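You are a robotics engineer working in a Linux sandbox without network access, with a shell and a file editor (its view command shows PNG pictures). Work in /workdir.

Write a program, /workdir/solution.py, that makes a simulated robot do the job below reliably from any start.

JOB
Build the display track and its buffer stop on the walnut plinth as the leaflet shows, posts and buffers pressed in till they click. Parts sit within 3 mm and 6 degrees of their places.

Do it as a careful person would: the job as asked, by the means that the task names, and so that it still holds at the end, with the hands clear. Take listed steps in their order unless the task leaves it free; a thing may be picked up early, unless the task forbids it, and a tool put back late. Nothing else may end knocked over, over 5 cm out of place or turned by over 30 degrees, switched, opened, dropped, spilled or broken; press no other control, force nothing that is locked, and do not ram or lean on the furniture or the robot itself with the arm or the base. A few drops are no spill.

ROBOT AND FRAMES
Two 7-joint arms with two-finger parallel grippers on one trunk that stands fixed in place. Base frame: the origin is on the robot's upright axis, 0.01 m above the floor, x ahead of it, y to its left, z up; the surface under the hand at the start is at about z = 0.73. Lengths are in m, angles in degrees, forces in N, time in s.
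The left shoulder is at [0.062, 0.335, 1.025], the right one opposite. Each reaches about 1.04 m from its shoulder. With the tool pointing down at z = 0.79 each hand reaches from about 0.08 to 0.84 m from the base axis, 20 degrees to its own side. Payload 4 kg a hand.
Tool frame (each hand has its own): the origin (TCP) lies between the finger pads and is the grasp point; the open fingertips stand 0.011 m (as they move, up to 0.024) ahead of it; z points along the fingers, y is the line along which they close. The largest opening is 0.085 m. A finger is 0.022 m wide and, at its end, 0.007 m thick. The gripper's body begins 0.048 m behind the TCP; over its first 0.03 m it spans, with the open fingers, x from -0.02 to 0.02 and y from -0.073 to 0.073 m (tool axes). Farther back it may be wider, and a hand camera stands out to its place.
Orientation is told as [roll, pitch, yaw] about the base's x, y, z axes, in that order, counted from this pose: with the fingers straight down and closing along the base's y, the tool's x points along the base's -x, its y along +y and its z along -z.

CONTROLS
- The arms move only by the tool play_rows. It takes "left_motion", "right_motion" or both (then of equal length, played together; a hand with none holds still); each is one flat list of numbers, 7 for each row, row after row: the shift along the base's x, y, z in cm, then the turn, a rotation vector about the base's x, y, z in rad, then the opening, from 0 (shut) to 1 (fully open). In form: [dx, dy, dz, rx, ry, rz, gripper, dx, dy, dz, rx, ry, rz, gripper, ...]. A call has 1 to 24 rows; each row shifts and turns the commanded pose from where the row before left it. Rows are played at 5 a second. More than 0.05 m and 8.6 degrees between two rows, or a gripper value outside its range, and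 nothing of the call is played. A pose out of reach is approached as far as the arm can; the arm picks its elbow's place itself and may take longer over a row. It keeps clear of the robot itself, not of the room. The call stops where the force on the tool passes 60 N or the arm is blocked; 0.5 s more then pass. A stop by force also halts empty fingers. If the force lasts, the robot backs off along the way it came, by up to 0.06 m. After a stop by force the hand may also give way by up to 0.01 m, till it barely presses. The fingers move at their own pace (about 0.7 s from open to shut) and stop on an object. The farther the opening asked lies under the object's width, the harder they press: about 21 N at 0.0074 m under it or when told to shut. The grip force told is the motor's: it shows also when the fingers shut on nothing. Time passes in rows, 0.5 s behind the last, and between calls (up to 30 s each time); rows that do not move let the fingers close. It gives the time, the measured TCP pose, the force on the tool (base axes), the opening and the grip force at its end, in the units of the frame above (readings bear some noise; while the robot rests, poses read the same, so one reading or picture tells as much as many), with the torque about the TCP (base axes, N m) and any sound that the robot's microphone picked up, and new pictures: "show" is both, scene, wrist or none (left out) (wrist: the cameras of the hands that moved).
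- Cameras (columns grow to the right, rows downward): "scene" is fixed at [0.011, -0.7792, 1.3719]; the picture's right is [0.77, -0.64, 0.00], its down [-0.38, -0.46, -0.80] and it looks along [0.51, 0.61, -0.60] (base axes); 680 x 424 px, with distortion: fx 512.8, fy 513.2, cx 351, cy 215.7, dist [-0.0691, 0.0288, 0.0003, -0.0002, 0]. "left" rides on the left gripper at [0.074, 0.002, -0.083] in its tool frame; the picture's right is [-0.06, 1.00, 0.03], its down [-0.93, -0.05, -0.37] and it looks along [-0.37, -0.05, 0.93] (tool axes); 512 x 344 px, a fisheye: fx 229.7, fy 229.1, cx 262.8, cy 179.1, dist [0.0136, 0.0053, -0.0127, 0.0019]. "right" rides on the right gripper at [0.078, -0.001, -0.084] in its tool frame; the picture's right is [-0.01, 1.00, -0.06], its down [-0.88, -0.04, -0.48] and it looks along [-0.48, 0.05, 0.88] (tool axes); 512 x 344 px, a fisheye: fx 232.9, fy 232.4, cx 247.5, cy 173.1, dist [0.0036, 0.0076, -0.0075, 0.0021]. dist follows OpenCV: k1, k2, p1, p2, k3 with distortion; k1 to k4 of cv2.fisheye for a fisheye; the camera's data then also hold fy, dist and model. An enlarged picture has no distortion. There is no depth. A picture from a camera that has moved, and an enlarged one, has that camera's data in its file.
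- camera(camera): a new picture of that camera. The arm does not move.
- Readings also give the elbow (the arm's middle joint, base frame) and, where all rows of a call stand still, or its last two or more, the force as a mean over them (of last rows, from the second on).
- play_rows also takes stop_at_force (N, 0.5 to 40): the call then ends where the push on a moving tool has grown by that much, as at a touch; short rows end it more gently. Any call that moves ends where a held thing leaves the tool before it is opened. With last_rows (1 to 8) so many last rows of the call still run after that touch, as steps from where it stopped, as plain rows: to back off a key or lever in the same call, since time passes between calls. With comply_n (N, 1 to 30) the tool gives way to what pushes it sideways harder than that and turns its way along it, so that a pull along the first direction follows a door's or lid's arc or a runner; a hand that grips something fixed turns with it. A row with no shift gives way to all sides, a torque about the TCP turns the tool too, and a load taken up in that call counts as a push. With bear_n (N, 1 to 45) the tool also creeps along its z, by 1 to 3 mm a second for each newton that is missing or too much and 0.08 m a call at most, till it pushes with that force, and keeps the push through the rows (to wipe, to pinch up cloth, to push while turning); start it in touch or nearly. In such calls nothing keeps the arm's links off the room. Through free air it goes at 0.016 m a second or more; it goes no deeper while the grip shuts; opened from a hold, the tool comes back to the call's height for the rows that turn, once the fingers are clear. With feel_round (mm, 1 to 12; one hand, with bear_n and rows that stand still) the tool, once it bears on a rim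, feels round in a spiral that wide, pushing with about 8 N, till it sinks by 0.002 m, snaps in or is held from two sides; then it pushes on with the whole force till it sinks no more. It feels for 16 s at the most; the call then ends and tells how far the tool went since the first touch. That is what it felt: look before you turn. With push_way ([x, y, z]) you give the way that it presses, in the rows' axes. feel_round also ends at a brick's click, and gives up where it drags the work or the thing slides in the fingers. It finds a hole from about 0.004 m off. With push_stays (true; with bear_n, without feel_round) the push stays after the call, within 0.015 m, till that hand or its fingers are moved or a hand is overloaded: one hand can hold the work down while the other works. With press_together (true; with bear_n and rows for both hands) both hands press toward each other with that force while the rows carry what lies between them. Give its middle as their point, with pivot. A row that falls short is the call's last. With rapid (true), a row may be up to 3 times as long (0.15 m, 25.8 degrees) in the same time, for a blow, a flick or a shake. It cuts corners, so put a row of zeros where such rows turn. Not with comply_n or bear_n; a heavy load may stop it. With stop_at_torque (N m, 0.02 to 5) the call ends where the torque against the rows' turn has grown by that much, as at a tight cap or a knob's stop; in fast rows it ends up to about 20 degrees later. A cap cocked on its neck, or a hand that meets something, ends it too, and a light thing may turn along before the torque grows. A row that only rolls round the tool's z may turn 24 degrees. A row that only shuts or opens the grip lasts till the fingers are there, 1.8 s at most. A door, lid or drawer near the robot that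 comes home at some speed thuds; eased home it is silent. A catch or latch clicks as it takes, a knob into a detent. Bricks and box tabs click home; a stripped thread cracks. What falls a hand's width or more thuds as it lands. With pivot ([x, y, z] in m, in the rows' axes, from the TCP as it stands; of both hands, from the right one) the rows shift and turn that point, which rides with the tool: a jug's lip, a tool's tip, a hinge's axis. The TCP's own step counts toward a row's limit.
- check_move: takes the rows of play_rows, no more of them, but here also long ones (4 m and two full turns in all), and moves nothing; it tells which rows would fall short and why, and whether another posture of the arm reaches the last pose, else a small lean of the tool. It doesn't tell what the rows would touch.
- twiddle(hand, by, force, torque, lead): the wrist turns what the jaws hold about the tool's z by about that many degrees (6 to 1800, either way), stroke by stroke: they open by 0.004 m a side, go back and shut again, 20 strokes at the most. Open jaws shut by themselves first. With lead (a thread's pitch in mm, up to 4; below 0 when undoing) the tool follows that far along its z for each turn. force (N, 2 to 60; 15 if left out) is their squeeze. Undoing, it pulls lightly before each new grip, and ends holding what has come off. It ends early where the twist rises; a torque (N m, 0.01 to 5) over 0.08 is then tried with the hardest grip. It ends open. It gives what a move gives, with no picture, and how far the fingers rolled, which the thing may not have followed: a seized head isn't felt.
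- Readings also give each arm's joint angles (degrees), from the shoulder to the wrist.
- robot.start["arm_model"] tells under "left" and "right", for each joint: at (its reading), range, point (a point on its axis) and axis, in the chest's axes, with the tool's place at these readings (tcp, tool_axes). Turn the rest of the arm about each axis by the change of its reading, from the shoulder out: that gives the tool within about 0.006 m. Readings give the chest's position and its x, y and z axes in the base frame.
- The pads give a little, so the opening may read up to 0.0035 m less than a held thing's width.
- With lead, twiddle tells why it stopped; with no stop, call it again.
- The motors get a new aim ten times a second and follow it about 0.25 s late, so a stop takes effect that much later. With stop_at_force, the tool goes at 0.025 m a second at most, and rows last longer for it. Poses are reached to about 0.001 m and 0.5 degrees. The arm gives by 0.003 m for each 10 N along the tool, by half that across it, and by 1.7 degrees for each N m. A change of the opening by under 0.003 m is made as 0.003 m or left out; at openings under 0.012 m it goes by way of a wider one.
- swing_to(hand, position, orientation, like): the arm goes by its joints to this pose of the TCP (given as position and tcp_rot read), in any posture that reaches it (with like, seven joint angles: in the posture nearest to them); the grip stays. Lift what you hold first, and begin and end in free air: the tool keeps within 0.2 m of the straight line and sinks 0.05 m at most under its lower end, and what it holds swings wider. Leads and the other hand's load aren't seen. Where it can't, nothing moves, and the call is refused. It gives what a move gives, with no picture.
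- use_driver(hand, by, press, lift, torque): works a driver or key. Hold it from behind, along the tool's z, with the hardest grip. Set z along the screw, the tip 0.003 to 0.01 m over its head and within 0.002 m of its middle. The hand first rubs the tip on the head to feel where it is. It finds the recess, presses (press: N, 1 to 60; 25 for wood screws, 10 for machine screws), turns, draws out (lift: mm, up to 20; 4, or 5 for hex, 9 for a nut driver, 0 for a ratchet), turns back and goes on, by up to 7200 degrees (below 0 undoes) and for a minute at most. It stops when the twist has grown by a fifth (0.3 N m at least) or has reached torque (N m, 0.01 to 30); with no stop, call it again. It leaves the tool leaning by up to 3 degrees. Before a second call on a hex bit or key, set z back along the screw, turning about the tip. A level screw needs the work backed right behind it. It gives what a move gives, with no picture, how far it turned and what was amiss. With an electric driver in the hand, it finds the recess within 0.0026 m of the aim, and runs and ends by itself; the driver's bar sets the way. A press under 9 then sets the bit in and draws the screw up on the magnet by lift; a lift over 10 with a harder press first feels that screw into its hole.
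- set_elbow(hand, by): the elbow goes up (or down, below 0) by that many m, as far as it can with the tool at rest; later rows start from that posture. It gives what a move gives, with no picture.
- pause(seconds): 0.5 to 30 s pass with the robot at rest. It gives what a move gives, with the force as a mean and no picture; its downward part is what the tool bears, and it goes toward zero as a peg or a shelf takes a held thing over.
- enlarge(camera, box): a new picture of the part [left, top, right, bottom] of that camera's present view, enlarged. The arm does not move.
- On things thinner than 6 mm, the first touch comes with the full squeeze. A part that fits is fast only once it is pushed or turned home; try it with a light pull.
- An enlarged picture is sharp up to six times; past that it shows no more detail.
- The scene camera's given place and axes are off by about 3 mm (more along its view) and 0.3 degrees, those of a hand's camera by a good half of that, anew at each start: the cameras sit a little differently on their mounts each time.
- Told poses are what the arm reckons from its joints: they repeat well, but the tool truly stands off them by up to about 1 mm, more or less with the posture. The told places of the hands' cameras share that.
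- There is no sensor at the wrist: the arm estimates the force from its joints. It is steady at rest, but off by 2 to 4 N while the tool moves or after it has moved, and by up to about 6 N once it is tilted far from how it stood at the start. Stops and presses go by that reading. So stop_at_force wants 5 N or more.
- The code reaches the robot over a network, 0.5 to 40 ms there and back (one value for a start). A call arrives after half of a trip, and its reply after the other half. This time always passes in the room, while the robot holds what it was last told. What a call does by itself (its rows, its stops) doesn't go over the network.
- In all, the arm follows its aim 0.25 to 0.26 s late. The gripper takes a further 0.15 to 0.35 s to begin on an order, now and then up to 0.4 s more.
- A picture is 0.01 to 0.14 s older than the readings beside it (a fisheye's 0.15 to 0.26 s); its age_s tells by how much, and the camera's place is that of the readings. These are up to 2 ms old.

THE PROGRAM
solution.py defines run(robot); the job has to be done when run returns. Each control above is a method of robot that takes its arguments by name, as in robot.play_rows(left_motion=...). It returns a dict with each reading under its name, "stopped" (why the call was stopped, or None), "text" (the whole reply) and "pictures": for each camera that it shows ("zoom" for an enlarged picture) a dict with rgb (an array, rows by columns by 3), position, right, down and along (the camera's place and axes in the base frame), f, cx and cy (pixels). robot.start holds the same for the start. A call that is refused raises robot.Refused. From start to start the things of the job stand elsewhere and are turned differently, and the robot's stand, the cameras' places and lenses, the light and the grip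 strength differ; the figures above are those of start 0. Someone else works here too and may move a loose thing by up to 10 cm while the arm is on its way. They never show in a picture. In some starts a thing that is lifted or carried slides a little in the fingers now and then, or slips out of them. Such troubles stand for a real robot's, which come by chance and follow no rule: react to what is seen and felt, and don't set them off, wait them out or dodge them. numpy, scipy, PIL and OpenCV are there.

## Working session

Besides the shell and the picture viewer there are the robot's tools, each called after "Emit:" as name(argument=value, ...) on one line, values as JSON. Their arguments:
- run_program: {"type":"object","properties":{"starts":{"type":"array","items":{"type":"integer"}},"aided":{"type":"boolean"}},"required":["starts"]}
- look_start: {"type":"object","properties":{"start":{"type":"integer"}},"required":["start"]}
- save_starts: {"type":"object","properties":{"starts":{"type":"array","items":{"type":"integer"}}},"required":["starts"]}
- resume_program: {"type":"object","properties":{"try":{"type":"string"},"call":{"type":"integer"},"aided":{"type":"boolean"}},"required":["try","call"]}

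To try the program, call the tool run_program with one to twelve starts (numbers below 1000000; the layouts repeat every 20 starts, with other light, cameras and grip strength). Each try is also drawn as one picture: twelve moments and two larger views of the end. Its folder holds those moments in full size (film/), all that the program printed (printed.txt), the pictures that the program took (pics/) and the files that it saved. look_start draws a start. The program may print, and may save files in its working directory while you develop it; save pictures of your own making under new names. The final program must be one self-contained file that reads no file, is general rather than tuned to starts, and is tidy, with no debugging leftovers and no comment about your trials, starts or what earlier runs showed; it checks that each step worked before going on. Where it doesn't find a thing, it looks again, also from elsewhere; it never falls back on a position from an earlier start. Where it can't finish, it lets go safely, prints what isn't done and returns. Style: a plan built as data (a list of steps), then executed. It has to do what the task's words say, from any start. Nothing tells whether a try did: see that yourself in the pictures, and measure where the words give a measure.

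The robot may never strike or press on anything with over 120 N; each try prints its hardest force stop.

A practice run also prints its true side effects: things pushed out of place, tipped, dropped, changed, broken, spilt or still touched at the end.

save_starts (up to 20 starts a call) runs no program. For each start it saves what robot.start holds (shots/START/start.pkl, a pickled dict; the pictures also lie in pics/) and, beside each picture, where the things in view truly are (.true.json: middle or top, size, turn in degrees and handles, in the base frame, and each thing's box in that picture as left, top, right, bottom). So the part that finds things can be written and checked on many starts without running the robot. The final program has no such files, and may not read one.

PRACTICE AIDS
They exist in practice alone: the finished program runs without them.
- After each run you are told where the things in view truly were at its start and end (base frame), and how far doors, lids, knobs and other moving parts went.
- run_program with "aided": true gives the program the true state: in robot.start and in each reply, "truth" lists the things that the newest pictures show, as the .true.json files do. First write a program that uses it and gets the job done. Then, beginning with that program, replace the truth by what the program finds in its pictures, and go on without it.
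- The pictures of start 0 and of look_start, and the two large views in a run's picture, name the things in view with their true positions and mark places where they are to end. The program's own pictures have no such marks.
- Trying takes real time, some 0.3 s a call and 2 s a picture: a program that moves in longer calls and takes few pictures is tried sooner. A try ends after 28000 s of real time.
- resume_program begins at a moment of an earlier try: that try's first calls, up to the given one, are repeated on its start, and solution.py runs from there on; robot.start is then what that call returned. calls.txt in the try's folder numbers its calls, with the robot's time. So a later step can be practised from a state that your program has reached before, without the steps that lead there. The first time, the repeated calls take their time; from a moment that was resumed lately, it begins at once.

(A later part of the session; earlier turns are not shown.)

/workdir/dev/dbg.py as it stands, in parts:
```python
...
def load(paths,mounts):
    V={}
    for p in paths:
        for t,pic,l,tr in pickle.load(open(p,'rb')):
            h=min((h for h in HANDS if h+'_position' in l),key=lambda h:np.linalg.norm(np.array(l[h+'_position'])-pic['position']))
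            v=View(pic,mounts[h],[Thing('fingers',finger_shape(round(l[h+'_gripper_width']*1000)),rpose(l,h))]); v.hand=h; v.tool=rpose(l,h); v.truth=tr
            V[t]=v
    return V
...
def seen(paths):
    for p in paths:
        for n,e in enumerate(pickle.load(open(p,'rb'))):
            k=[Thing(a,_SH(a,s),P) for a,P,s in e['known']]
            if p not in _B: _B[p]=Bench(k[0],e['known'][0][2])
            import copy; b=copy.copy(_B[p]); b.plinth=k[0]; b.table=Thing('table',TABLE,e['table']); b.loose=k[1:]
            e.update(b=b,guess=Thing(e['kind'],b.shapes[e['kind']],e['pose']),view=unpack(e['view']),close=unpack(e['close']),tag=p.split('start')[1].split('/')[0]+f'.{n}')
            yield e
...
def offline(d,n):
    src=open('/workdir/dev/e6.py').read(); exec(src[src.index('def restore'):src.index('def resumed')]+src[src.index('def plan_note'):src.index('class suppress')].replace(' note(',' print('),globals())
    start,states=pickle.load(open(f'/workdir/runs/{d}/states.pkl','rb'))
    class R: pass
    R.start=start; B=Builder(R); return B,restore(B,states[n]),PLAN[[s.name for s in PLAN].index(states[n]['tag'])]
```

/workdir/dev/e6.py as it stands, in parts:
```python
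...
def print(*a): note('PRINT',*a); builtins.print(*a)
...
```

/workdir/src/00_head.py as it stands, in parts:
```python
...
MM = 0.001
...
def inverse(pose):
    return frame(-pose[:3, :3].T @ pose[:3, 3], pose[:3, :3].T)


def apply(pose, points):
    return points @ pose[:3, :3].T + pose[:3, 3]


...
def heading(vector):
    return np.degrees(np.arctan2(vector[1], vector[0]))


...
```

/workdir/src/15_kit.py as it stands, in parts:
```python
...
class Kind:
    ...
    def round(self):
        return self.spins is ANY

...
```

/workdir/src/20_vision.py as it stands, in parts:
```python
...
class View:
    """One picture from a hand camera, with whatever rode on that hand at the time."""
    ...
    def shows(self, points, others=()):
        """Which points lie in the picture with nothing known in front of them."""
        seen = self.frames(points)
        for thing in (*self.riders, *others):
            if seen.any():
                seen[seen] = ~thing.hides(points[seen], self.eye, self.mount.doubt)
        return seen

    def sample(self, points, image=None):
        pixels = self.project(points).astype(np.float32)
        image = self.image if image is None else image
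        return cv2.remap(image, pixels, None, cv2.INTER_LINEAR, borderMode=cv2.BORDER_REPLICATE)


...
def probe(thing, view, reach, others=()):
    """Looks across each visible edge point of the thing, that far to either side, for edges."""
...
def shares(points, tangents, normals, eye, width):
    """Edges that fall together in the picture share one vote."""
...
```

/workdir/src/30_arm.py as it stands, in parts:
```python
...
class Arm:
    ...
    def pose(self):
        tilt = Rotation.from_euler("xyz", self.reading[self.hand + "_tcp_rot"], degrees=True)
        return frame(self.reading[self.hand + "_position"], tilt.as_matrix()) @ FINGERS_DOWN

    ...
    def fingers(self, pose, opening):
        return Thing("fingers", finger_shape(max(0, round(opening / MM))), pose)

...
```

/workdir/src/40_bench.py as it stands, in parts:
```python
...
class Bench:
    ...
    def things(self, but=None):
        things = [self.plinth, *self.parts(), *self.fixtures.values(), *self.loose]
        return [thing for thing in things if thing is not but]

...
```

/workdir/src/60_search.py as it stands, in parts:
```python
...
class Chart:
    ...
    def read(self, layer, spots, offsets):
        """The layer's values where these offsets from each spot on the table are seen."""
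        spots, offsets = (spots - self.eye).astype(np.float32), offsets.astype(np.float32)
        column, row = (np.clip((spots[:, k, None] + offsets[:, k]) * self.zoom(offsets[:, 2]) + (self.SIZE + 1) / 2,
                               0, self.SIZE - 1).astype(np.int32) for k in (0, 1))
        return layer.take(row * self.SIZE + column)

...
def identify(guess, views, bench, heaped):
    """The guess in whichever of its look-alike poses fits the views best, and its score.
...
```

View /tmp/m.png

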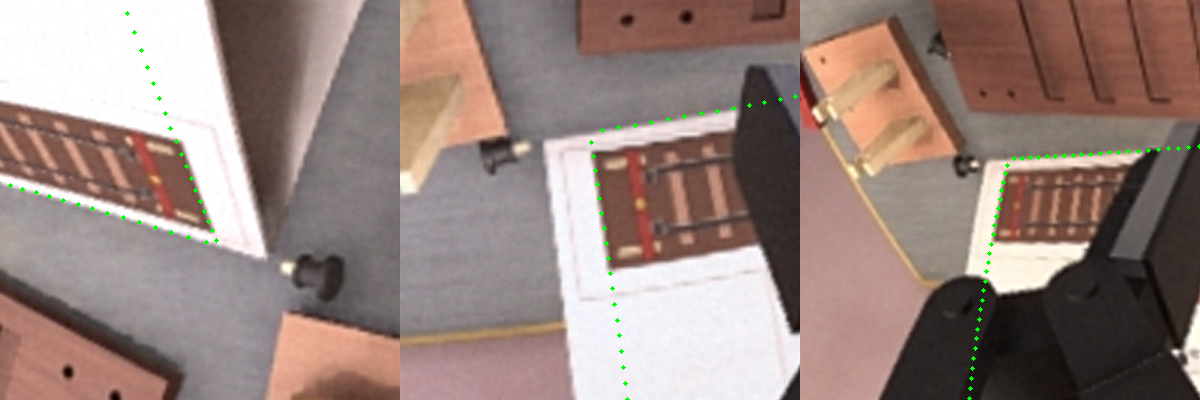

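```bash
cd /workdir && export OMP_NUM_THREADS=1; cat > /tmp/lf.py <<'E'
exec(open('dev/dbg.py').read())
import json
def wide(d,B,n=9):
    out=[]
    for f in sorted(glob.glob(f'runs/{d}/pics/*_right.png')+glob.glob(f'runs/{d}/pics/*_left.png'))[2:2+n]:
        j=json.load(open(f[:-3]+'json')); j['rgb']=cv2.imread(f)[:,:,::-1]; a=B.arms['right' in f]
        v=View(j,a.mount,[]); v.riders=[a.fingers(v.told@inverse(a.camera),.085)]; out.append(v)
    return out
E
python3 - <<'E'
exec(open('/tmp/lf.py').read())
for d in ['014_start100']+[f'019_start{s}' for s in range(101,109)]:
    B,b,step=offline(d,0); L=b.fixtures['leaflet']; vs=wide(d,B)
    ys=np.arange(-260,261,1.); h=np.linspace(.05,.9,40)
    P=apply(L.pose,np.stack(np.broadcast_arrays(134*h[:,None],ys[None],3+250*h[:,None]),-1)*MM)
    num=den=0
    for v in vs:
        ok=v.shows(P.reshape(-1,3),[b.plinth]).reshape(P.shape[:2]); s=np.log(v.sample(P).min(2)+20)
        g=np.clip(s[:,4:]-s[:,:-4],-.2,.2)*5; k=ok[:,4:]&ok[:,:-4]; num=num+(g*k).sum(0); den=den+k.sum(0)
    g=num/(den+10); y=ys[2:-2]
    print(d,'kit %.3f leaflet %.2f'%(b.scale,L.shape.size*1000),'edges',y[g.argmax()],y[g.argmin()],'model',round(200e3*L.shape.size),'str %.2f %.2f'%(g.max(),g.min()),'rivals %.2f %.2f'%(g[abs(y-y[g.argmax()])>7].max(),g[abs(y-y[g.argmin()])>7].min()), [l.split()[1][:4] for l in open(f'runs/{d}/trace.txt') if l.startswith('leaflet')])
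E
```

```text
014_start100 kit 1.066 leaflet 0.99 edges -197.0 197.0 model 198 str 0.68 -0.88 rivals 0.48 -0.31 ['0.63', '0.58', '0.58']
019_start101 kit 0.961 leaflet 1.03 edges -206.0 213.0 model 206 str 0.78 -0.67 rivals 0.46 -0.34 ['0.62', '0.59', '0.55']
019_start102 kit 1.037 leaflet 0.99 edges -195.0 196.0 model 198 str 0.64 -0.83 rivals 0.38 -0.38 ['0.74', '0.70', '0.61']
019_start103 kit 1.011 leaflet 1.00 edges -199.0 199.0 model 200 str 0.84 -0.79 rivals 0.48 -0.45 ['0.71', '0.77', '0.67']
019_start104 kit 1.012 leaflet 1.04 edges -207.0 207.0 model 208 str 0.77 -0.81 rivals 0.43 -0.31 ['0.91', '0.85', '0.54']
019_start105 kit 0.957 leaflet 1.06 edges -210.0 212.0 model 212 str 0.52 -0.74 rivals 0.41 -0.52 ['0.71', '0.59', '0.62']
019_start106 kit 0.928 leaflet 1.02 edges -194.0 204.0 model 204 str 0.65 -0.86 rivals 0.45 -0.47 ['0.69', '0.67', '0.55']
019_start107 kit 1.042 leaflet 0.95 edges -218.0 190.0 model 190 str 0.80 -0.74 rivals 0.52 -0.49 ['0.73', '0.79', '0.58']
019_start108 kit 0.951 leaflet 1.02 edges -206.0 202.0 model 204 str 0.68 -0.69 rivals 0.54 -0.45 ['0.70', '0.65', '0.54']
```

```bash
cd /workdir && export OMP_NUM_THREADS=1; nproc; sed -n 44,51p dev/dbg.py; cat dev/t_ident.py | head -30; grep -n "def judge" -A12 dev/e5.py | cut -c1-220
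```

```text
1
def seen(paths):
    for p in paths:
        for n,e in enumerate(pickle.load(open(p,'rb'))):
            k=[Thing(a,_SH(a,s),P) for a,P,s in e['known']]
            if p not in _B: _B[p]=Bench(k[0],e['known'][0][2])
            import copy; b=copy.copy(_B[p]); b.plinth=k[0]; b.table=Thing('table',TABLE,e['table']); b.loose=k[1:]
            e.update(b=b,guess=Thing(e['kind'],b.shapes[e['kind']],e['pose']),view=unpack(e['view']),close=unpack(e['close']),tag=p.split('start')[1].split('/')[0]+f'.{n}')
            yield e
exec(open('dev/dbg.py').read()); import collections
R=collections.defaultdict(list); ims=[]; t0=time.time()
for e in seen(sys.argv[1:]):
    g,v,b=e['guess'],e['close'],e['b']
    if not e['truth'] and g.kind in('holder','rest'): continue
    if not v.shows(g.corners).all(): continue
    t,s=fit(g,[v],sliding(np.array([3,1.5])[0],1),b.things(),g.pose[:3,:3]) if e['slotted'] else identify(g,v,b)
    d0,d=(np.linalg.norm(e['truth']['centre']-x.middle)*1000 if e['truth'] else 999 for x in(g,t))
    c='true' if d<4 else 'near' if d0<25 else 'false'; a=getattr(t,'dbg',(0,0)); R[(g.kind,c)].append((int(s*100),int(a[0]*100),int(a[1]*100)))
    if (c=='true')!=(s>.48): ims.append(draw([t],v,b.things(),label=f"{e['tag']} {g.kind} slot{int(e['slotted'])} m{e['merit']:.2f} s{s:.2f} d{d0:.0f}/{d:.0f} up{t.pose[2,:3].round(1)}"))
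for k in sorted(R): print(k,len(R[k]),' '.join('%d:%d/%d'%x for x in (sorted(R[k])[:9] if k[1]=='true' else sorted(R[k])[-7:])))
print(len(ims),time.time()-t0)
if ims: sheet(ims[:15],5,k=.7)
4:def judge(B,guess,slotted,view,close,thing,score):
5-    merit=0; thing=thing or guess
6-    for t in B.arms[0].robot.truth: ALL[(t['name'],tuple(t['centre']))]=t
7-    tr=[t for t in ALL.values() if t['name']==NAMES[guess.kind]]
8-    t=min(tr,key=lambda t:np.linalg.norm(t['centre']-guess.middle),default=None)
9-    d0,d=(np.linalg.norm(t['centre']-x.middle)*1000 if t else 999 for x in(guess,thing))
10-    note(f'J {guess.kind} slot{int(slotted)} merit {merit:.2f} score {score:.2f} d0 {d0:.0f} d {d:.1f} up {thing.pose[2,:3]}')
11-    LOG.append(dict(kind=guess.kind,pose=guess.pose,slotted=slotted,merit=merit,view=pack(view),close=pack(close),known=[(x.kind,x.pose,x.shape.size*1000) for x in B.bench.things()],table=B.bench.table.pose,truth=t))
12-    return score>.58 and d<4
13-class suppress:
14-    def __init__(s,*a): pass
15-    def __enter__(s): pass
16-    def __exit__(s,t,e,tb):
```

```bash
cd /workdir && export OMP_NUM_THREADS=1; cat > dev/t_ups.py <<'E'
exec(open('dev/dbg.py').read())
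_fit=fit; CALLS=[]
def fit(*a,**k):
    r=_fit(*a,**k); CALLS.append(r); return r
out=[]
for e in seen(sorted(glob.glob('runs/012_*/seen.pkl')+glob.glob('runs/014_*/seen.pkl')+glob.glob('runs/019_*/seen.pkl'))):
    g,v,b=e['guess'],e['close'],e['b']
    if g.kind not in('rail','sleeper','beam') or e['slotted']: continue
    if g.kind=='rail' and e['tag'].startswith('105') and int(e['tag'][4:])>60: continue
    CALLS.clear(); t,s=identify(g,[v],b,False)
    if s<.45: continue
    opts=[(tuple(np.round(x.pose[2,:3]).astype(int)),round(heading(x.pose[:3,0])),sc,probe(x,v,MM,b.things()).shares.sum(),getattr(x,'dbg',(0,0))) for x,sc in CALLS[-3:]]
    out.append((e['tag'],g.kind,opts))
pickle.dump(out,open('dev/ups.pkl','wb'))
E
time python3 dev/t_ups.py; python3 - <<'E'
import pickle
out=pickle.load(open('/workdir/dev/ups.pkl','rb')); print(len(out))
N={(0,0,1):'Z',(0,0,-1):'-Z',(0,1,0):'Y',(0,-1,0):'-Y'}
for tag,k,o in out:
    a=max(o,key=lambda x:x[2]); e=max(o,key=lambda x:(x[2]-.25)*x[3])
    key=lambda x:(abs(x[0][1]),x[0][2]) if k!='beam' else x[:2]
    if key(a)!=key(e) or k=='rail' or e[0][2]==-1: print(tag,k,' | '.join(f"{N.get(x[0])} {x[2]:.2f} n{x[3]:.0f} sh{x[4][0]:.2f}" for x in sorted(o,key=lambda x:-x[2])))
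E
```

```text
179
10.8 sleeper -Y 0.85 n123 sh0.89 | Z 0.83 n212 sh0.88 | Y 0.56 n209 sh0.63
10.26 beam -Y 0.84 n162 sh0.89 | Y 0.84 n194 sh0.88 | Y 0.61 n181 sh0.66
10.28 sleeper -Z 0.92 n62 sh0.94 | Z 0.71 n170 sh0.80 | Y 0.63 n95 sh0.77
11.14 rail Z 0.79 n199 sh0.82 | -Z 0.60 n258 sh0.62 | Y 0.31 n204 sh0.40
11.25 sleeper -Z 0.79 n76 sh0.90 | Z 0.72 n170 sh0.84 | Y 0.62 n107 sh0.73
11.26 sleeper -Z 0.83 n112 sh0.87 | Z 0.81 n207 sh0.87 | -Y 0.67 n139 sh0.76
14.7 sleeper -Z 0.47 n104 sh0.73 | Y 0.36 n154 sh0.62 | -Y 0.35 n120 sh0.61
14.13 rail Z 0.68 n198 sh0.75 | -Z 0.55 n315 sh0.57 | Y 0.39 n262 sh0.51
14.42 sleeper -Z 0.90 n62 sh0.91 | -Y 0.66 n100 sh0.73 | Z 0.65 n164 sh0.74
16.27 sleeper -Z 0.85 n77 sh0.91 | Z 0.79 n165 sh0.84 | -Y 0.64 n110 sh0.74
16.31 sleeper -Z 0.49 n134 sh0.55 | Y 0.40 n154 sh0.46 | -Y 0.38 n190 sh0.43
2.8 sleeper -Y 0.85 n136 sh0.87 | Z 0.82 n225 sh0.88 | Y 0.53 n223 sh0.60
2.31 sleeper -Z 0.80 n101 sh0.83 | Z 0.75 n207 sh0.83 | Y 0.59 n155 sh0.65
4.40 sleeper -Z 0.75 n96 sh0.81 | Z 0.73 n196 sh0.81 | Y 0.62 n122 sh0.71
5.38 beam -Y 0.79 n135 sh0.84 | Y 0.78 n167 sh0.82 | Y 0.54 n187 sh0.63
5.39 sleeper -Z 0.77 n122 sh0.80 | Z 0.76 n225 sh0.83 | Y 0.67 n145 sh0.75
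5.40 sleeper Y 0.67 n137 sh0.73 | -Z 0.65 n124 sh0.73 | Z 0.65 n230 sh0.74
5.47 rail Z 0.58 n66 sh0.81 | -Y 0.54 n63 sh0.78 | -Z 0.42 n117 sh0.64
6.6 sleeper -Y 0.86 n125 sh0.88 | Z 0.84 n200 sh0.89 | Y 0.59 n197 sh0.66
6.12 rail Z 0.68 n198 sh0.81 | -Y 0.38 n320 sh0.45 | -Z 0.38 n316 sh0.62
100.1 sleeper -Z 0.50 n111 sh0.77 | Y 0.38 n170 sh0.61 | -Y 0.37 n131 sh0.63
100.13 sleeper -Z 0.95 n70 sh0.96 | Z 0.77 n164 sh0.85 | -Y 0.67 n102 sh0.77
100.18 sleeper -Z 0.94 n62 sh0.95 | Z 0.80 n172 sh0.86 | -Y 0.64 n95 sh0.76
100.19 sleeper -Z 0.95 n62 sh0.96 | Z 0.77 n172 sh0.85 | Y 0.65 n95 sh0.78
100.20 sleeper -Z 0.95 n62 sh0.96 | Z 0.77 n171 sh0.85 | Y 0.65 n95 sh0.77
100.21 sleeper -Z 0.95 n62 sh0.96 | Z 0.77 n171 sh0.85 | Y 0.66 n95 sh0.78
100.22 sleeper -Z 0.95 n62 sh0.96 | Z 0.77 n171 sh0.85 | Y 0.65 n95 sh0.78
100.23 sleeper -Z 0.95 n62 sh0.95 | Z 0.78 n171 sh0.85 | Y 0.64 n96 sh0.76
100.24 sleeper -Z 0.95 n62 sh0.96 | Z 0.77 n171 sh0.85 | Y 0.65 n95 sh0.77
100.25 sleeper -Z 0.95 n62 sh0.96 | Z 0.77 n171 sh0.85 | -Y 0.66 n95 sh0.78
100.26 sleeper -Z 0.95 n62 sh0.96 | Z 0.78 n171 sh0.85 | Y 0.65 n95 sh0.77
100.27 sleeper -Z 0.95 n62 sh0.96 | Z 0.78 n171 sh0.85 | -Y 0.66 n95 sh0.78
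100.28 sleeper -Z 0.95 n62 sh0.96 | Z 0.78 n171 sh0.85 | Y 0.65 n95 sh0.78
100.29 sleeper -Z 0.95 n62 sh0.95 | Z 0.77 n172 sh0.85 | Y 0.66 n96 sh0.78
100.30 sleeper -Z 0.95 n62 sh0.96 | Z 0.77 n172 sh0.85 | Y 0.65 n95 sh0.77
100.31 sleeper -Z 0.95 n62 sh0.95 | Z 0.77 n172 sh0.85 | Y 0.65 n95 sh0.78
100.32 sleeper -Z 0.95 n62 sh0.96 | Z 0.78 n172 sh0.85 | Y 0.65 n95 sh0.78
100.33 sleeper -Z 0.95 n62 sh0.95 | Z 0.78 n171 sh0.85 | Y 0.65 n96 sh0.77
100.34 sleeper -Z 0.95 n62 sh0.95 | Z 0.78 n172 sh0.86 | Y 0.66 n95 sh0.77
100.35 sleeper -Z 0.95 n62 sh0.95 | Z 0.78 n171 sh0.85 | -Y 0.65 n95 sh0.77
100.36 sleeper -Z 0.94 n62 sh0.94 | Z 0.79 n173 sh0.85 | Y 0.67 n95 sh0.78
100.37 sleeper -Z 0.95 n62 sh0.96 | Z 0.77 n171 sh0.85 | Y 0.66 n95 sh0.78
100.38 sleeper -Z 0.95 n62 sh0.95 | Z 0.77 n172 sh0.85 | Y 0.65 n95 sh0.78
100.39 sleeper -Z 0.95 n62 sh0.95 | Z 0.78 n171 sh0.85 | Y 0.66 n95 sh0.78
100.40 sleeper -Z 0.95 n62 sh0.95 | Z 0.77 n171 sh0.85 | Y 0.66 n95 sh0.78
100.41 sleeper -Z 0.95 n62 sh0.95 | Z 0.78 n172 sh0.85 | Y 0.65 n96 sh0.77
100.42 sleeper -Z 0.94 n62 sh0.95 | Z 0.75 n172 sh0.83 | Y 0.65 n95 sh0.77
100.43 sleeper -Z 0.94 n62 sh0.95 | Z 0.78 n172 sh0.85 | -Y 0.65 n97 sh0.77
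100.44 sleeper -Z 0.95 n62 sh0.96 | Z 0.77 n171 sh0.85 | Y 0.65 n95 sh0.77
100.45 sleeper -Z 0.95 n62 sh0.96 | Z 0.78 n171 sh0.85 | Y 0.65 n95 sh0.78
100.46 sleeper -Z 0.94 n62 sh0.95 | Z 0.76 n172 sh0.84 | Y 0.67 n95 sh0.77
100.47 sleeper -Z 0.94 n62 sh0.95 | Z 0.78 n172 sh0.85 | Y 0.66 n95 sh0.78
100.48 sleeper -Z 0.95 n62 sh0.96 | Z 0.77 n171 sh0.85 | Y 0.66 n95 sh0.79
100.49 sleeper -Z 0.95 n62 sh0.96 | Z 0.77 n172 sh0.85 | Y 0.65 n95 sh0.77
100.50 sleeper -Z 0.95 n62 sh0.96 | Z 0.78 n172 sh0.85 | Y 0.65 n95 sh0.77
100.51 sleeper -Z 0.95 n62 sh0.96 | Z 0.77 n171 sh0.85 | Y 0.65 n95 sh0.77
100.52 sleeper -Z 0.94 n62 sh0.95 | Z 0.77 n172 sh0.84 | Y 0.66 n95 sh0.78
101.13 sleeper -Z 0.93 n72 sh0.95 | Z 0.82 n169 sh0.88 | Y 0.68 n104 sh0.78
102.1 sleeper -Y 0.82 n136 sh0.85 | Z 0.80 n225 sh0.86 | Y 0.53 n223 sh0.59
102.14 sleeper -Z 0.78 n72 sh0.88 | Z 0.71 n162 sh0.81 | Y 0.59 n108 sh0.74
103.17 sleeper -Z 0.94 n71 sh0.95 | Z 0.86 n169 sh0.90 | Y 0.63 n110 sh0.74
104.1 sleeper Y 0.79 n125 sh0.82 | Z 0.78 n212 sh0.84 | -Z 0.65 n124 sh0.71
104.5 rail Z 0.50 n197 sh0.82 | Y 0.38 n243 sh0.47 | -Z 0.35 n257 sh0.44
104.14 sleeper -Z 0.75 n119 sh0.78 | Z 0.74 n221 sh0.80 | Y 0.64 n144 sh0.72
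104.16 sleeper Y 0.63 n134 sh0.67 | Z 0.62 n230 sh0.70 | -Z 0.53 n129 sh0.60
104.17 sleeper -Z 0.79 n112 sh0.83 | Z 0.79 n219 sh0.84 | -Y 0.68 n141 sh0.75
105.23 rail -Z 0.67 n170 sh0.72 | Z 0.66 n132 sh0.68 | -Y 0.52 n202 sh0.82
105.27 rail Y 0.59 n190 sh0.87 | -Z 0.56 n314 sh0.62 | -Y 0.38 n259 sh0.54
105.30 rail Z 0.68 n129 sh0.72 | -Y 0.49 n194 sh0.80 | Y 0.49 n240 sh0.71
105.36 rail Z 0.49 n68 sh0.76 | Y 0.39 n95 sh0.68 | -Z 0.00 n0 sh0.00
105.38 rail Z 0.78 n198 sh0.90 | -Z 0.57 n314 sh0.62 | Y 0.39 n307 sh0.58
105.41 rail Z 0.58 n132 sh0.67 | Y 0.53 n239 sh0.71 | -Y 0.40 n205 sh0.72
105.46 rail -Z 0.73 n170 sh0.77 | Y 0.50 n256 sh0.69 | -Y 0.45 n255 sh0.59
105.50 rail -Z 0.66 n175 sh0.71 | Z 0.61 n129 sh0.66 | Y 0.43 n242 sh0.66
106.0 beam -Y 0.83 n98 sh0.85 | Y 0.80 n130 sh0.82 | Y 0.57 n142 sh0.64
106.4 rail Z 0.72 n198 sh0.85 | -Y 0.38 n320 sh0.44 | -Z 0.32 n316 sh0.56
106.12 sleeper -Z 0.78 n104 sh0.81 | Y 0.72 n116 sh0.79 | Z 0.66 n212 sh0.76
106.15 sleeper -Z 0.79 n111 sh0.83 | Z 0.72 n212 sh0.83 | -Y 0.62 n162 sh0.69
106.20 beam Z 0.86 n80 sh0.88 | Z 0.86 n82 sh0.87 | -Z 0.45 n115 sh0.65
107.1 sleeper -Y 0.85 n125 sh0.86 | Z 0.82 n211 sh0.87 | Y 0.56 n202 sh0.62
107.2 sleeper -Z 0.47 n111 sh0.75 | Y 0.38 n169 sh0.62 | -Y 0.25 n118 sh0.37
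107.14 sleeper Y 0.81 n128 sh0.84 | Z 0.76 n224 sh0.84 | -Y 0.53 n210 sh0.61
107.17 sleeper -Z 0.48 n74 sh0.55 | -Y 0.39 n87 sh0.46 | Y 0.38 n88 sh0.45
108.8 sleeper -Y 0.71 n136 sh0.75 | Z 0.68 n236 sh0.75 | -Z 0.65 n121 sh0.70
108.15 beam -Y 0.80 n140 sh0.85 | Y 0.79 n173 sh0.84 | Y 0.55 n191 sh0.64
108.16 sleeper -Z 0.81 n67 sh0.83 | Z 0.66 n161 sh0.76 | -Y 0.58 n98 sh0.70
real	1m11.163s
user	1m7.074s
sys	0m2.214s
```

```bash
cd /workdir && ls && wc src/*.py && cat src/00_head.py src/10_shapes.py src/15_kit.py
```

```text
dev
lay.py
mk.sh
mont.py
pics
res.sh
runs
shots
solution.py
src
src_bak016
start0
tr.sh
trace.txt
tv.sh
   109    392   3225 src/00_head.py
   255   1518  11085 src/10_shapes.py
   121    700   4938 src/15_kit.py
   277   1459  12637 src/20_vision.py
   206   1051   9850 src/30_arm.py
   143    783   6663 src/40_bench.py
   283   1964  14869 src/50_planner.py
   237   1686  13654 src/60_search.py
   189   1019   9732 src/65_scout.py
   390   1908  18451 src/70_builder.py
  2210  12480 105104 total
"""Builds the display track and its buffer stop on the walnut plinth.

The hand cameras find every part by fitting its edges to enlarged pictures.
PLAN lists the leaflet's steps; each one is fetched, fitted and then checked.
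"""
import itertools
from collections import Counter
from contextlib import suppress
from dataclasses import dataclass, field, replace
from functools import lru_cache, partial

import cv2
import numpy as np
from scipy.linalg import eigvalsh
from scipy.spatial import ConvexHull
from scipy.spatial.distance import cdist
from scipy.spatial.transform import Rotation
from scipy.stats import qmc

MM = 0.001
HANDS = ("left", "right")
X, Y, Z = np.eye(3)


class Setback(Exception):
    """One attempt at a step did not work; the step may be tried again."""


# --------------------------------------------------------------------------
# Poses: 4 x 4 matrices, lengths in metres, angles in degrees
# --------------------------------------------------------------------------

def frame(place=(0, 0, 0), axes=np.eye(3)):
    pose = np.eye(4)
    pose[:3, :3], pose[:3, 3] = axes, place
    return pose


def turn(axis, degrees):
    return frame(axes=Rotation.from_rotvec(np.radians(degrees) * unit(axis)).as_matrix())


def unit(vector):
    return vector / (np.linalg.norm(vector, axis=-1, keepdims=True) + 1e-12)


def inverse(pose):
    return frame(-pose[:3, :3].T @ pose[:3, 3], pose[:3, :3].T)


def apply(pose, points):
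    return points @ pose[:3, :3].T + pose[:3, 3]


def shifted(pose, shift):
    return frame(pose[:3, 3] + shift, pose[:3, :3])


def turned(pose, axis, degrees, about=None):
    """The pose turned about a base-frame axis through a point (its own origin by default)."""
    about = pose[:3, 3] if about is None else about
    return frame(about) @ turn(axis, degrees) @ frame(-about) @ pose


def stepped(pose, step):
    """The pose after a step: a shift and a rotation vector, both in base axes."""
    return frame(pose[:3, 3] + step[:3], Rotation.from_rotvec(step[3:6]).as_matrix() @ pose[:3, :3])


def step_between(start, end):
    spin = Rotation.from_matrix(end[:3, :3] @ start[:3, :3].T).as_rotvec()
    return np.r_[end[:3, 3] - start[:3, 3], spin]


def apart(a, b):
    """Distance and angle between two poses."""
    step = step_between(a, b)
    return np.linalg.norm(step[:3]), np.degrees(np.linalg.norm(step[3:]))


def angle(a, b):
    return np.degrees(np.arccos(np.clip(unit(a) @ unit(b), -1, 1)))


def heading(vector):
    return np.degrees(np.arctan2(vector[1], vector[0]))


def spread(shift, degrees):
    """Uncertainty of a pose along and about the base axes, from mm and degrees."""
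    return np.r_[np.ones(3) * shift * MM, np.ones(3) * np.radians(degrees)]


def sliding(shift, degrees):
    """Uncertainty of a pose that can only slide and turn on a plane across the third axis."""
    return spread(np.array([shift, shift, 0.6]), np.array([0.3, 0.3, degrees]))


def around(points, margin):
    return np.vstack([points + side * margin for side in (X, -X, Y, -Y)])


def thinned(rows, count):
    return np.asarray(rows)[np.linspace(0, len(rows) - 1, min(count, len(rows))).astype(int)]


FINGERS_DOWN = frame(axes=np.diag([-1.0, 1.0, -1.0]))


# --------------------------------------------------------------------------
# Shapes: drawn in mm at the kit's nominal size, then scaled
# --------------------------------------------------------------------------

class Shape:
    """A solid made of convex pieces, with the edges that a camera can see on it."""

    def __init__(self, scale=1.0, spacing=2.5):
        self.size = scale * MM
        self.spacing = spacing
        self.pieces = []
        self.planes = []
        self.points = np.zeros((0, 3))
        self.tangents = np.zeros((0, 3))
        self.flanks = []

    @property
    def corners(self):
        return np.vstack(self.pieces)

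    def solid(self, corners):
        corners = np.array(corners, float) * self.size
        self.pieces.append(corners)
        self.planes.append(np.unique(ConvexHull(corners).equations.round(7), axis=0))
        return self

    def _mark(self, points, tangents):
        self.points = np.vstack([self.points, points * self.size])
        self.tangents = np.vstack([self.tangents, unit(tangents)])
        return self

    def line(self, a, b):
        a, b = np.array(a, float), np.array(b, float)
        count = int(max(2, round(2 * np.sqrt(np.linalg.norm(b - a) / self.spacing) ** 1.3)))
        along = (np.arange(count)[:, None] + 0.75) / (count + 0.5)
        return self._mark(a + along * (b - a), np.tile(b - a, (count, 1)))

    def loop(self, corners):
        for a, b in zip(corners, corners[1:] + corners[:1]):
            self.line(a, b)
        return self

    def ring(self, centre, radius, across=(X, Y), count=12):
        phase = np.linspace(0, 2 * np.pi, count, endpoint=False)[:, None]
        u, v = across
        return self._mark(np.array(centre) + radius * (np.cos(phase) * u + np.sin(phase) * v),
                          np.cos(phase) * v - np.sin(phase) * u)

    def block(self, xs, ys, zs):
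        return self.solid(list(itertools.product(xs, ys, zs)))

    def cut(self, outline, thickness):
        """The edges of a board of that thickness (along y) with that (x, z) outline."""
        half = thickness / 2
        for y in (-half, half):
            self.loop([(x, y, z) for x, z in outline])
        for x, z in outline:
            self.line((x, -half, z), (x, half, z))
        return self

    def board(self, length, width, zs):
        x, (low, high) = length / 2, zs
        self.block((-x, x), (-width / 2, width / 2), zs)
        return self.cut([(-x, low), (x, low), (x, high), (-x, high)], width)

    def lathe(self, profile, x=0.0):
        """A turned solid along z from (radius, z) pairs."""
        phase = np.linspace(0, 2 * np.pi, 16, endpoint=False)
        for radius, z in profile:
            self.ring((x, 0, z), radius, count=int(8 + 2 * radius))
        for (r0, z0), (r1, z1) in zip(profile, profile[1:]):
            if z1 > z0:
                self.solid([(x + r * np.cos(p), r * np.sin(p), z)
                            for r, z in ((r0, z0), (r1, z1)) for p in phase])
            if r0 == r1:
                heights = np.linspace(z0 + 0.6, z1 - 0.6, int(2 + z1 - z0))
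                self.flanks.append((x * self.size, r0 * self.size, heights * self.size))
        return self

    def edges(self, eye):
        """Edge points and tangents, with the outlines of round pieces as seen from the eye."""
        points, tangents = [self.points], [self.tangents]
        for x, radius, heights in self.flanks:
            away = np.hypot(eye[0] - x, eye[1])
            if away > 2 * radius:
                for side in (-1, 1):
                    phase = np.arctan2(eye[1], eye[0] - x) + side * np.arccos(radius / away)
                    foot = np.array([x + radius * np.cos(phase), radius * np.sin(phase), 0])
                    points.append(foot + heights[:, None] * Z)
                    tangents.append(np.tile(Z, (len(heights), 1)))
        return np.vstack(points), np.vstack(tangents)

    def hides(self, points, eye, swell):
        """Which points the solid, swollen by that much, hides from the eye."""
        hidden = np.zeros(len(points), bool)
        ends, corners = np.vstack([points, eye]), self.corners
        if np.any(ends.min(axis=0) > corners.max(axis=0) + swell) or np.any(ends.max(axis=0) < corners.min(axis=0) - swell):
            return hidden
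        for planes in self.planes:
            here = points @ planes[:, :3].T + planes[:, 3] - swell
            there = planes[:, :3] @ eye + planes[:, 3] - swell
            crossing = here / (here - there + 1e-15)
            enter = np.where(here > 0, np.where(there > 0, 2, crossing), 0).max(axis=1)
            leave = np.where((here <= 0) & (there > 0), crossing, 1).min(axis=1)
            hidden |= enter < leave
        return hidden

    def distance(self, points):
        """A lower bound on each point's distance from the solid; negative inside."""
        return np.min([(points @ p[:, :3].T + p[:, 3]).max(axis=-1) for p in self.planes], axis=0)

    @lru_cache(maxsize=None)
    def skin(self, pitch):
        """Points all over the surface, about a pitch apart."""
        cloud = []
        for corners in self.pieces:
            for a, b, c in corners[ConvexHull(corners).simplices]:
                count = int(max(np.linalg.norm([a - b, b - c, c - a], axis=1)) / pitch) + 1
                i, j = np.array([(i, j) for i in range(count + 1) for j in range(count + 1 - i)]).T
                cloud.append(a + np.outer(i / count, b - a) + np.outer(j / count, c - a))
        cloud = np.vstack([self.corners] + cloud)
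        return cloud[np.unique(np.floor(cloud / pitch), axis=0, return_index=True)[1]]

    @lru_cache(maxsize=None)
    def core(self):
        """Points spread evenly through the inside."""
        low, high = self.corners.min(axis=0), self.corners.max(axis=0)
        cloud = low + qmc.Halton(3, scramble=False).random(1000) * (high - low)
        return cloud[self.distance(cloud) < -1.5 * MM][:48]


POCKETS = (-140, -96, -52, -8, 36, 80)
POCKET_DEPTH = 4.7
POST_TOP, BEAM_OVER_POST = np.array([(1, 0, 66), (-10, 0, 70)]) * MM
TABLE = Shape().block((0, 490), (0, 2000), (-200, 0))
CORNERS = ((-1, -1), (1, -1), (1, 1), (-1, 1))
PEG = [(2, -9), (3, -7.8), (3, 0)]


@lru_cache(maxsize=None)
def plinth_shape(scale):
    shape = Shape(scale, 6).board(340, 140, (-20, 0))
    for x in POCKETS:
        shape.loop([(x + a * 8.4, b * 56.4, 0) for a, b in CORNERS])
    for x, y in itertools.product((120, 148), (-52, 52)):
        shape.ring((x, y, 0), 3.15)
    return shape


def sleeper_shape(scale):
    shape = Shape(scale).block((-56, 56), (-8, 8), (-8, 2))
    for xs in ((-56, -40.2), (-31.8, 31.8), (40.2, 56)):
        shape.block(xs, (-8, 8), (-8, 8))
    half = [(56, -8), (56, 8), (40.2, 8), (39.3, 2), (32.7, 2), (31.8, 8)]
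    shape.cut(half + [(-x, z) for x, z in half[::-1]], 16)
    for x in (-43, -29, 29, 43):
        shape.ring((x, 0, 8.1), 1.2, count=10)
    return shape


def rail_shape(scale):
    """The lower edge of the head does not show from above, so it is drawn a little under it."""
    shape = Shape(scale, 1.5).board(264, 6, (-9, 4)).block((-132, 132), (-4, 4), (4, 9))
    top, under = ([(132 * a, y * b, z) for a, b in CORNERS] for y, z in ((4, 9), (3.6, 4)))
    for corner in top:
        shape.line(corner, corner - 5 * Z)
    return shape.loop(top).loop(under)


def post_shape(scale):
    shape = Shape(scale)
    for outline in ([(-24, 0), (24, 0), (24, 11), (9.8, 52), (-24, 52)],
                    [(-24, 0), (-17.3, 0), (-17.3, 66), (-24, 66)],
                    [(-2.7, 11), (24, 11), (5, 66), (-2.7, 66)]):
        shape.solid([(x, y, z) for x, z in outline for y in (-6, 6)])
    shape.cut([(-24, 0), (24, 0), (24, 11), (5, 66), (-2.7, 66), (-2.7, 52),
               (-17.3, 52), (-17.3, 66), (-24, 66)], 12)
    return shape.lathe(PEG, -14).lathe(PEG, 14)


def beam_shape(scale):
    shape = Shape(scale).block((-66, 66), (-7, 7), (-7, 11))
    for xs in ((-66, -58.3), (-45.7, 45.7), (58.3, 66)):
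        shape.block(xs, (-7, 7), (-11, 11))
    half = [(66, 11), (66, -11), (58.3, -11), (58.3, -7), (45.7, -7), (45.7, -11)]
    shape.cut(half + [(-x, z) for x, z in half[::-1]], 14)
    for x in (-30, 30):
        shape.ring((x, 7, 0), 3.2, (X, Z), 16)
    return shape.ring((0, 0, 11), 3.2, count=16)


def buffer_shape(scale):
    return Shape(scale).lathe(PEG + [(7.5, 0), (7.5, 2), (6, 3), (6, 12), (10, 13), (10, 16), (7, 17.5)])


def lantern_shape(scale):
    shape = Shape(scale).lathe(PEG + [(7, 0), (7, 19), (2.5, 24), (2.5, 28)])
    return shape.ring((0, 0, 6), 7, count=22).ring((0, 0, 15), 7, count=22)


def holder_shape(scale):
    shape = Shape(scale, 5).board(130, 130, (-16, 0))
    for y in (-50, 0, 50):
        shape.ring((42, y, 0), 3.4)
    return shape


def rest_shape(scale):
    shape = Shape(scale).block((-60, 60), (-29, 29), (-12, -6))
    for near, far in ((-29, -22.5), (-15.5, 15.5), (22.5, 29)):
        shape.block((-60, 60), (near, far), (-12, 0))
        for x in (-60, 60):
            shape.line((x, near, 0), (x, far, 0))
    for y in (-29, 29):
        shape.line((-60, y, 0), (60, y, 0))
    return shape.loop([(-60, -29, -12), (60, -29, -12), (60, 29, -12), (-60, 29, -12)])


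def leaflet_shape(scale):
    """The leaning board and its stand; the origin is the middle of its foot, x points behind it."""
    shape = Shape(scale, 4).line((0, -200, 3), (0, 200, 3))
    for y in (-200, 200):
        shape.line((0, y, 3), (134, y, 253))
    return shape.solid([(x, y, z) for x, z in ((0, 0), (0, 3), (142, 268), (184, 0)) for y in (-200, 200)])


def wrist_shape(camera):
    """The gripper's body, the wrist and both cameras on it, with room to spare."""
    shape = Shape().lathe([(50, -365), (50, -190), (43, -150), (43, -95)])
    shape.block((-60, -28), (-23, 23), (-126, -77)).block((30, 85), (-50, 50), (-175, -128))
    x, y, z = camera / MM
    return shape.block((35, x + 28), (y - 21, y + 21), (z - 45, z + 9))


@lru_cache(maxsize=None)
def finger_shape(opening):
    """The palm, the fingers and their links in the tool frame, at an opening in whole mm."""
    shape, gap, tip = Shape(), opening / 2, fingertip(opening * MM) / MM
    knuckle = 64 + min(10, 0.17 * opening)
    shape.solid([(x, y * side, z) for x in (-23, 23) for y, z in ((25, -46), (46, -80), (46, -96)) for side in (-1, 1)])
    for side in (-1, 1):
        shape.block((-11, 11), (side * gap, side * (gap + 7)), (tip - 38, tip))
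        shape.block((-8, 8), (side * (gap + 6), side * (gap + 13.5)), (tip - 42, tip - 6))
        shape.solid([(x, side * y, z) for x in (-18, 18) for y, z in
                     ((gap + 1, tip - 38), (gap + 13, tip - 38), (7, -84), (19, -84))])
        shape.solid([(x, side * y, z) for x in (-15, 15) for y, z in
                     ((gap + 10, tip - 39), (gap + 30, tip - 45), (knuckle, tip - 89), (knuckle, tip - 97), (30, -84))])
    return shape


def fingertip(opening):
    """How far the fingertips stand ahead of the TCP at that opening."""
    return np.sqrt(0.0572 ** 2 - (opening / 2 - 0.0055) ** 2) - 0.0329


# --------------------------------------------------------------------------
# The kit: how each kind of part can lie and be held, and the leaflet's steps
# --------------------------------------------------------------------------

@dataclass(frozen=True, eq=False)
class Pinch:
    """A way to hold a part, in its own frame and in mm: the jaws close along an axis, on one of the spots."""
    axis: np.ndarray
    width: float
    spots: list
    bites: tuple


@dataclass(frozen=True, eq=False)
class Kind:
    """A kind of thing, that many mm long. It can rest with any of its ups on top.

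    It is the same after each of its spins about its own z, and looks much the same from above after its turns.
    """
    shape: object
    length: float
    ups: list
    spins: tuple
    turns: tuple
    pinches: list = ()

    @property
    def round(self):
        return self.spins is ANY

    def doubt(self, rise, tilt):
        """How uncertain a first sighting is, along the thing, across it and upward."""
        swing = min(12, 500 / self.length)
        return spread(np.array([3 + self.length / 40, 3.5, rise]), np.array([tilt, min(tilt, swing), swing]))


def along(xs, z):
    return [(x, 0, z) for x in xs]


NONE, HALF, QUARTER, ANY = (tuple(range(0, 360, step)) for step in (360, 180, 90, 30))
KINDS = {
    "plinth": Kind(plinth_shape, 340, [Z], NONE, HALF),
    "holder": Kind(holder_shape, 130, [Z], NONE, QUARTER),
    "post": Kind(post_shape, 75, [Y, -Y, X], NONE, ANY,
                 [Pinch(Y, 12, [(-2, 0, 44), (-4, 0, 14)], (12, 6)),
                  Pinch(X, 48, [(0, 0, 6)], (3,))]),
    "beam": Kind(beam_shape, 132, [Y, -Y, Z, -Z], NONE, HALF,
                 [Pinch(Y, 14, along((0, -14, 14, -28, 28), 0), (8, 4, 0)),
                  Pinch(Z, 22, along((0, -22, 22, -36, 36), 0), (4.5, 2, -1))]),
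    "sleeper": Kind(sleeper_shape, 112, [Z, Y, -Y, -Z], HALF, NONE,
                    [Pinch(Y, 16, along((0, 14, 28, 44), 0), (5, 1, -2, -4)),
                     Pinch(Z, 16, along((0, 16, 46), 0), (5, 2))]),
    "rest": Kind(rest_shape, 120, [Z], HALF, NONE),
    "rail": Kind(rail_shape, 264, [Z, Y, -Y, -Z], HALF, NONE,
                 [Pinch(Y, 8, along((0, 22, 44), 0), (5, 1, -2)),
                  Pinch(Z, 18, along((0, 30, 44), 0), (2,))]),
    "lantern": Kind(lantern_shape, 37, [Z, X], ANY, ANY,
                    [Pinch(Y, 14, [(0, 0, 12), (0, 0, 17)], (9, 4.5, 0, -4)),
                     Pinch(Z, 37, along((0, 6), 9.5), (4.5, 2))]),
    "buffer": Kind(buffer_shape, 26, [unit(X + 0.2 * Z), -Z], ANY, ANY,
                   [Pinch(Y, 20, [(0, 0, 20), (0, 0, 21.5), (0, 0, 14.5)], (6.5, 4.5, 2)),
                    Pinch(Z, 26.5, along((0, 6), 4.25), (6, 3)),
                    Pinch(Y, 15, [(0, 0, -1)], (6, 4))]),
}

# Where the kit's own stands keep parts, in mm.
SLOTS = {
    "post": ("holder", [frame((-28, y, 0)) for y in (-28, 28)]),
    "rail": ("rest", [frame((0, y, 3)) for y in (-19, 19)]),
}

# Colours against the table's, as logarithms: brightness, red to green, green to blue; then their scatter.
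TINTS = {
    "table": ((0, 0, 0), (0.2, 0.04, 0.05)),
    "trim": ((0.1, 0.22, 0.25), (0.3, 0.09, 0.11)),
    "plinth": ((-0.3, 0.29, 0.19), (0.35, 0.08, 0.08)),
    "holder": ((0.05, 0.2, 0.32), (0.3, 0.08, 0.09)),
    "rest": ((0.05, 0.2, 0.3), (0.3, 0.08, 0.09)),
    "sleeper": ((0.15, 0.2, 0.17), (0.3, 0.07, 0.06)),
    "rail": ((-0.5, 0.08, 0.04), (0.28, 0.05, 0.06)),
    "post": ((0.1, 0.12, 0.2), (0.3, 0.06, 0.07)),
    "beam": ((-0.3, 0.7, 0.2), (0.3, 0.17, 0.16)),
    "buffer": ((-0.8, 0.07, 0.04), (0.35, 0.06, 0.07)),
    "lantern": ((-0.5, 0.5, 0.7), (0.45, 0.35, 0.3)),
}


@dataclass(frozen=True, eq=False)
class Step:
    """A part and its seat on the plinth (mm; x points to the buffer stop), entered along way by depth.

    Some parts click home, some sit in another part, some are free to slide along their seat,
    and pushing some in strains a post, which is then pressed down again.
    """
    name: str
    kind: str
    seat: np.ndarray
    way: np.ndarray
    depth: float
    clicks: bool = False
    into: "Step" = None
    slides: bool = False
    strains: "Step" = None


RAIL_HEIGHT = 19 - POCKET_DEPTH
POSTS = [Step(f"post {n}", "post", frame((134, y, 0)), -Z, 9, clicks=True) for n, y in enumerate((52, -52), 1)]
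BEAM = Step("beam", "beam", frame((124, 0, 59)) @ turn(Z, 90), -Z, 18)
PLAN = [
    *(Step(f"sleeper {n}", "sleeper", frame((x, 0, 8 - POCKET_DEPTH)) @ turn(Z, 90), -Z, POCKET_DEPTH)
      for n, x in enumerate(POCKETS, 1)),
    *(Step(f"rail {n}", "rail", frame((-28.5, y, RAIL_HEIGHT)), -Z, 6, slides=True) for n, y in enumerate((36, -36), 1)),
    *POSTS,
    BEAM,
    *(Step(f"buffer {n}", "buffer", frame((117, y, 59)) @ turn(Y, -90), X, 9, clicks=True, into=BEAM, strains=POSTS[n - 1])
      for n, y in enumerate((30, -30), 1)),
    Step("lantern", "lantern", frame((124, 0, 70)), -Z, 9, into=BEAM),
]
```

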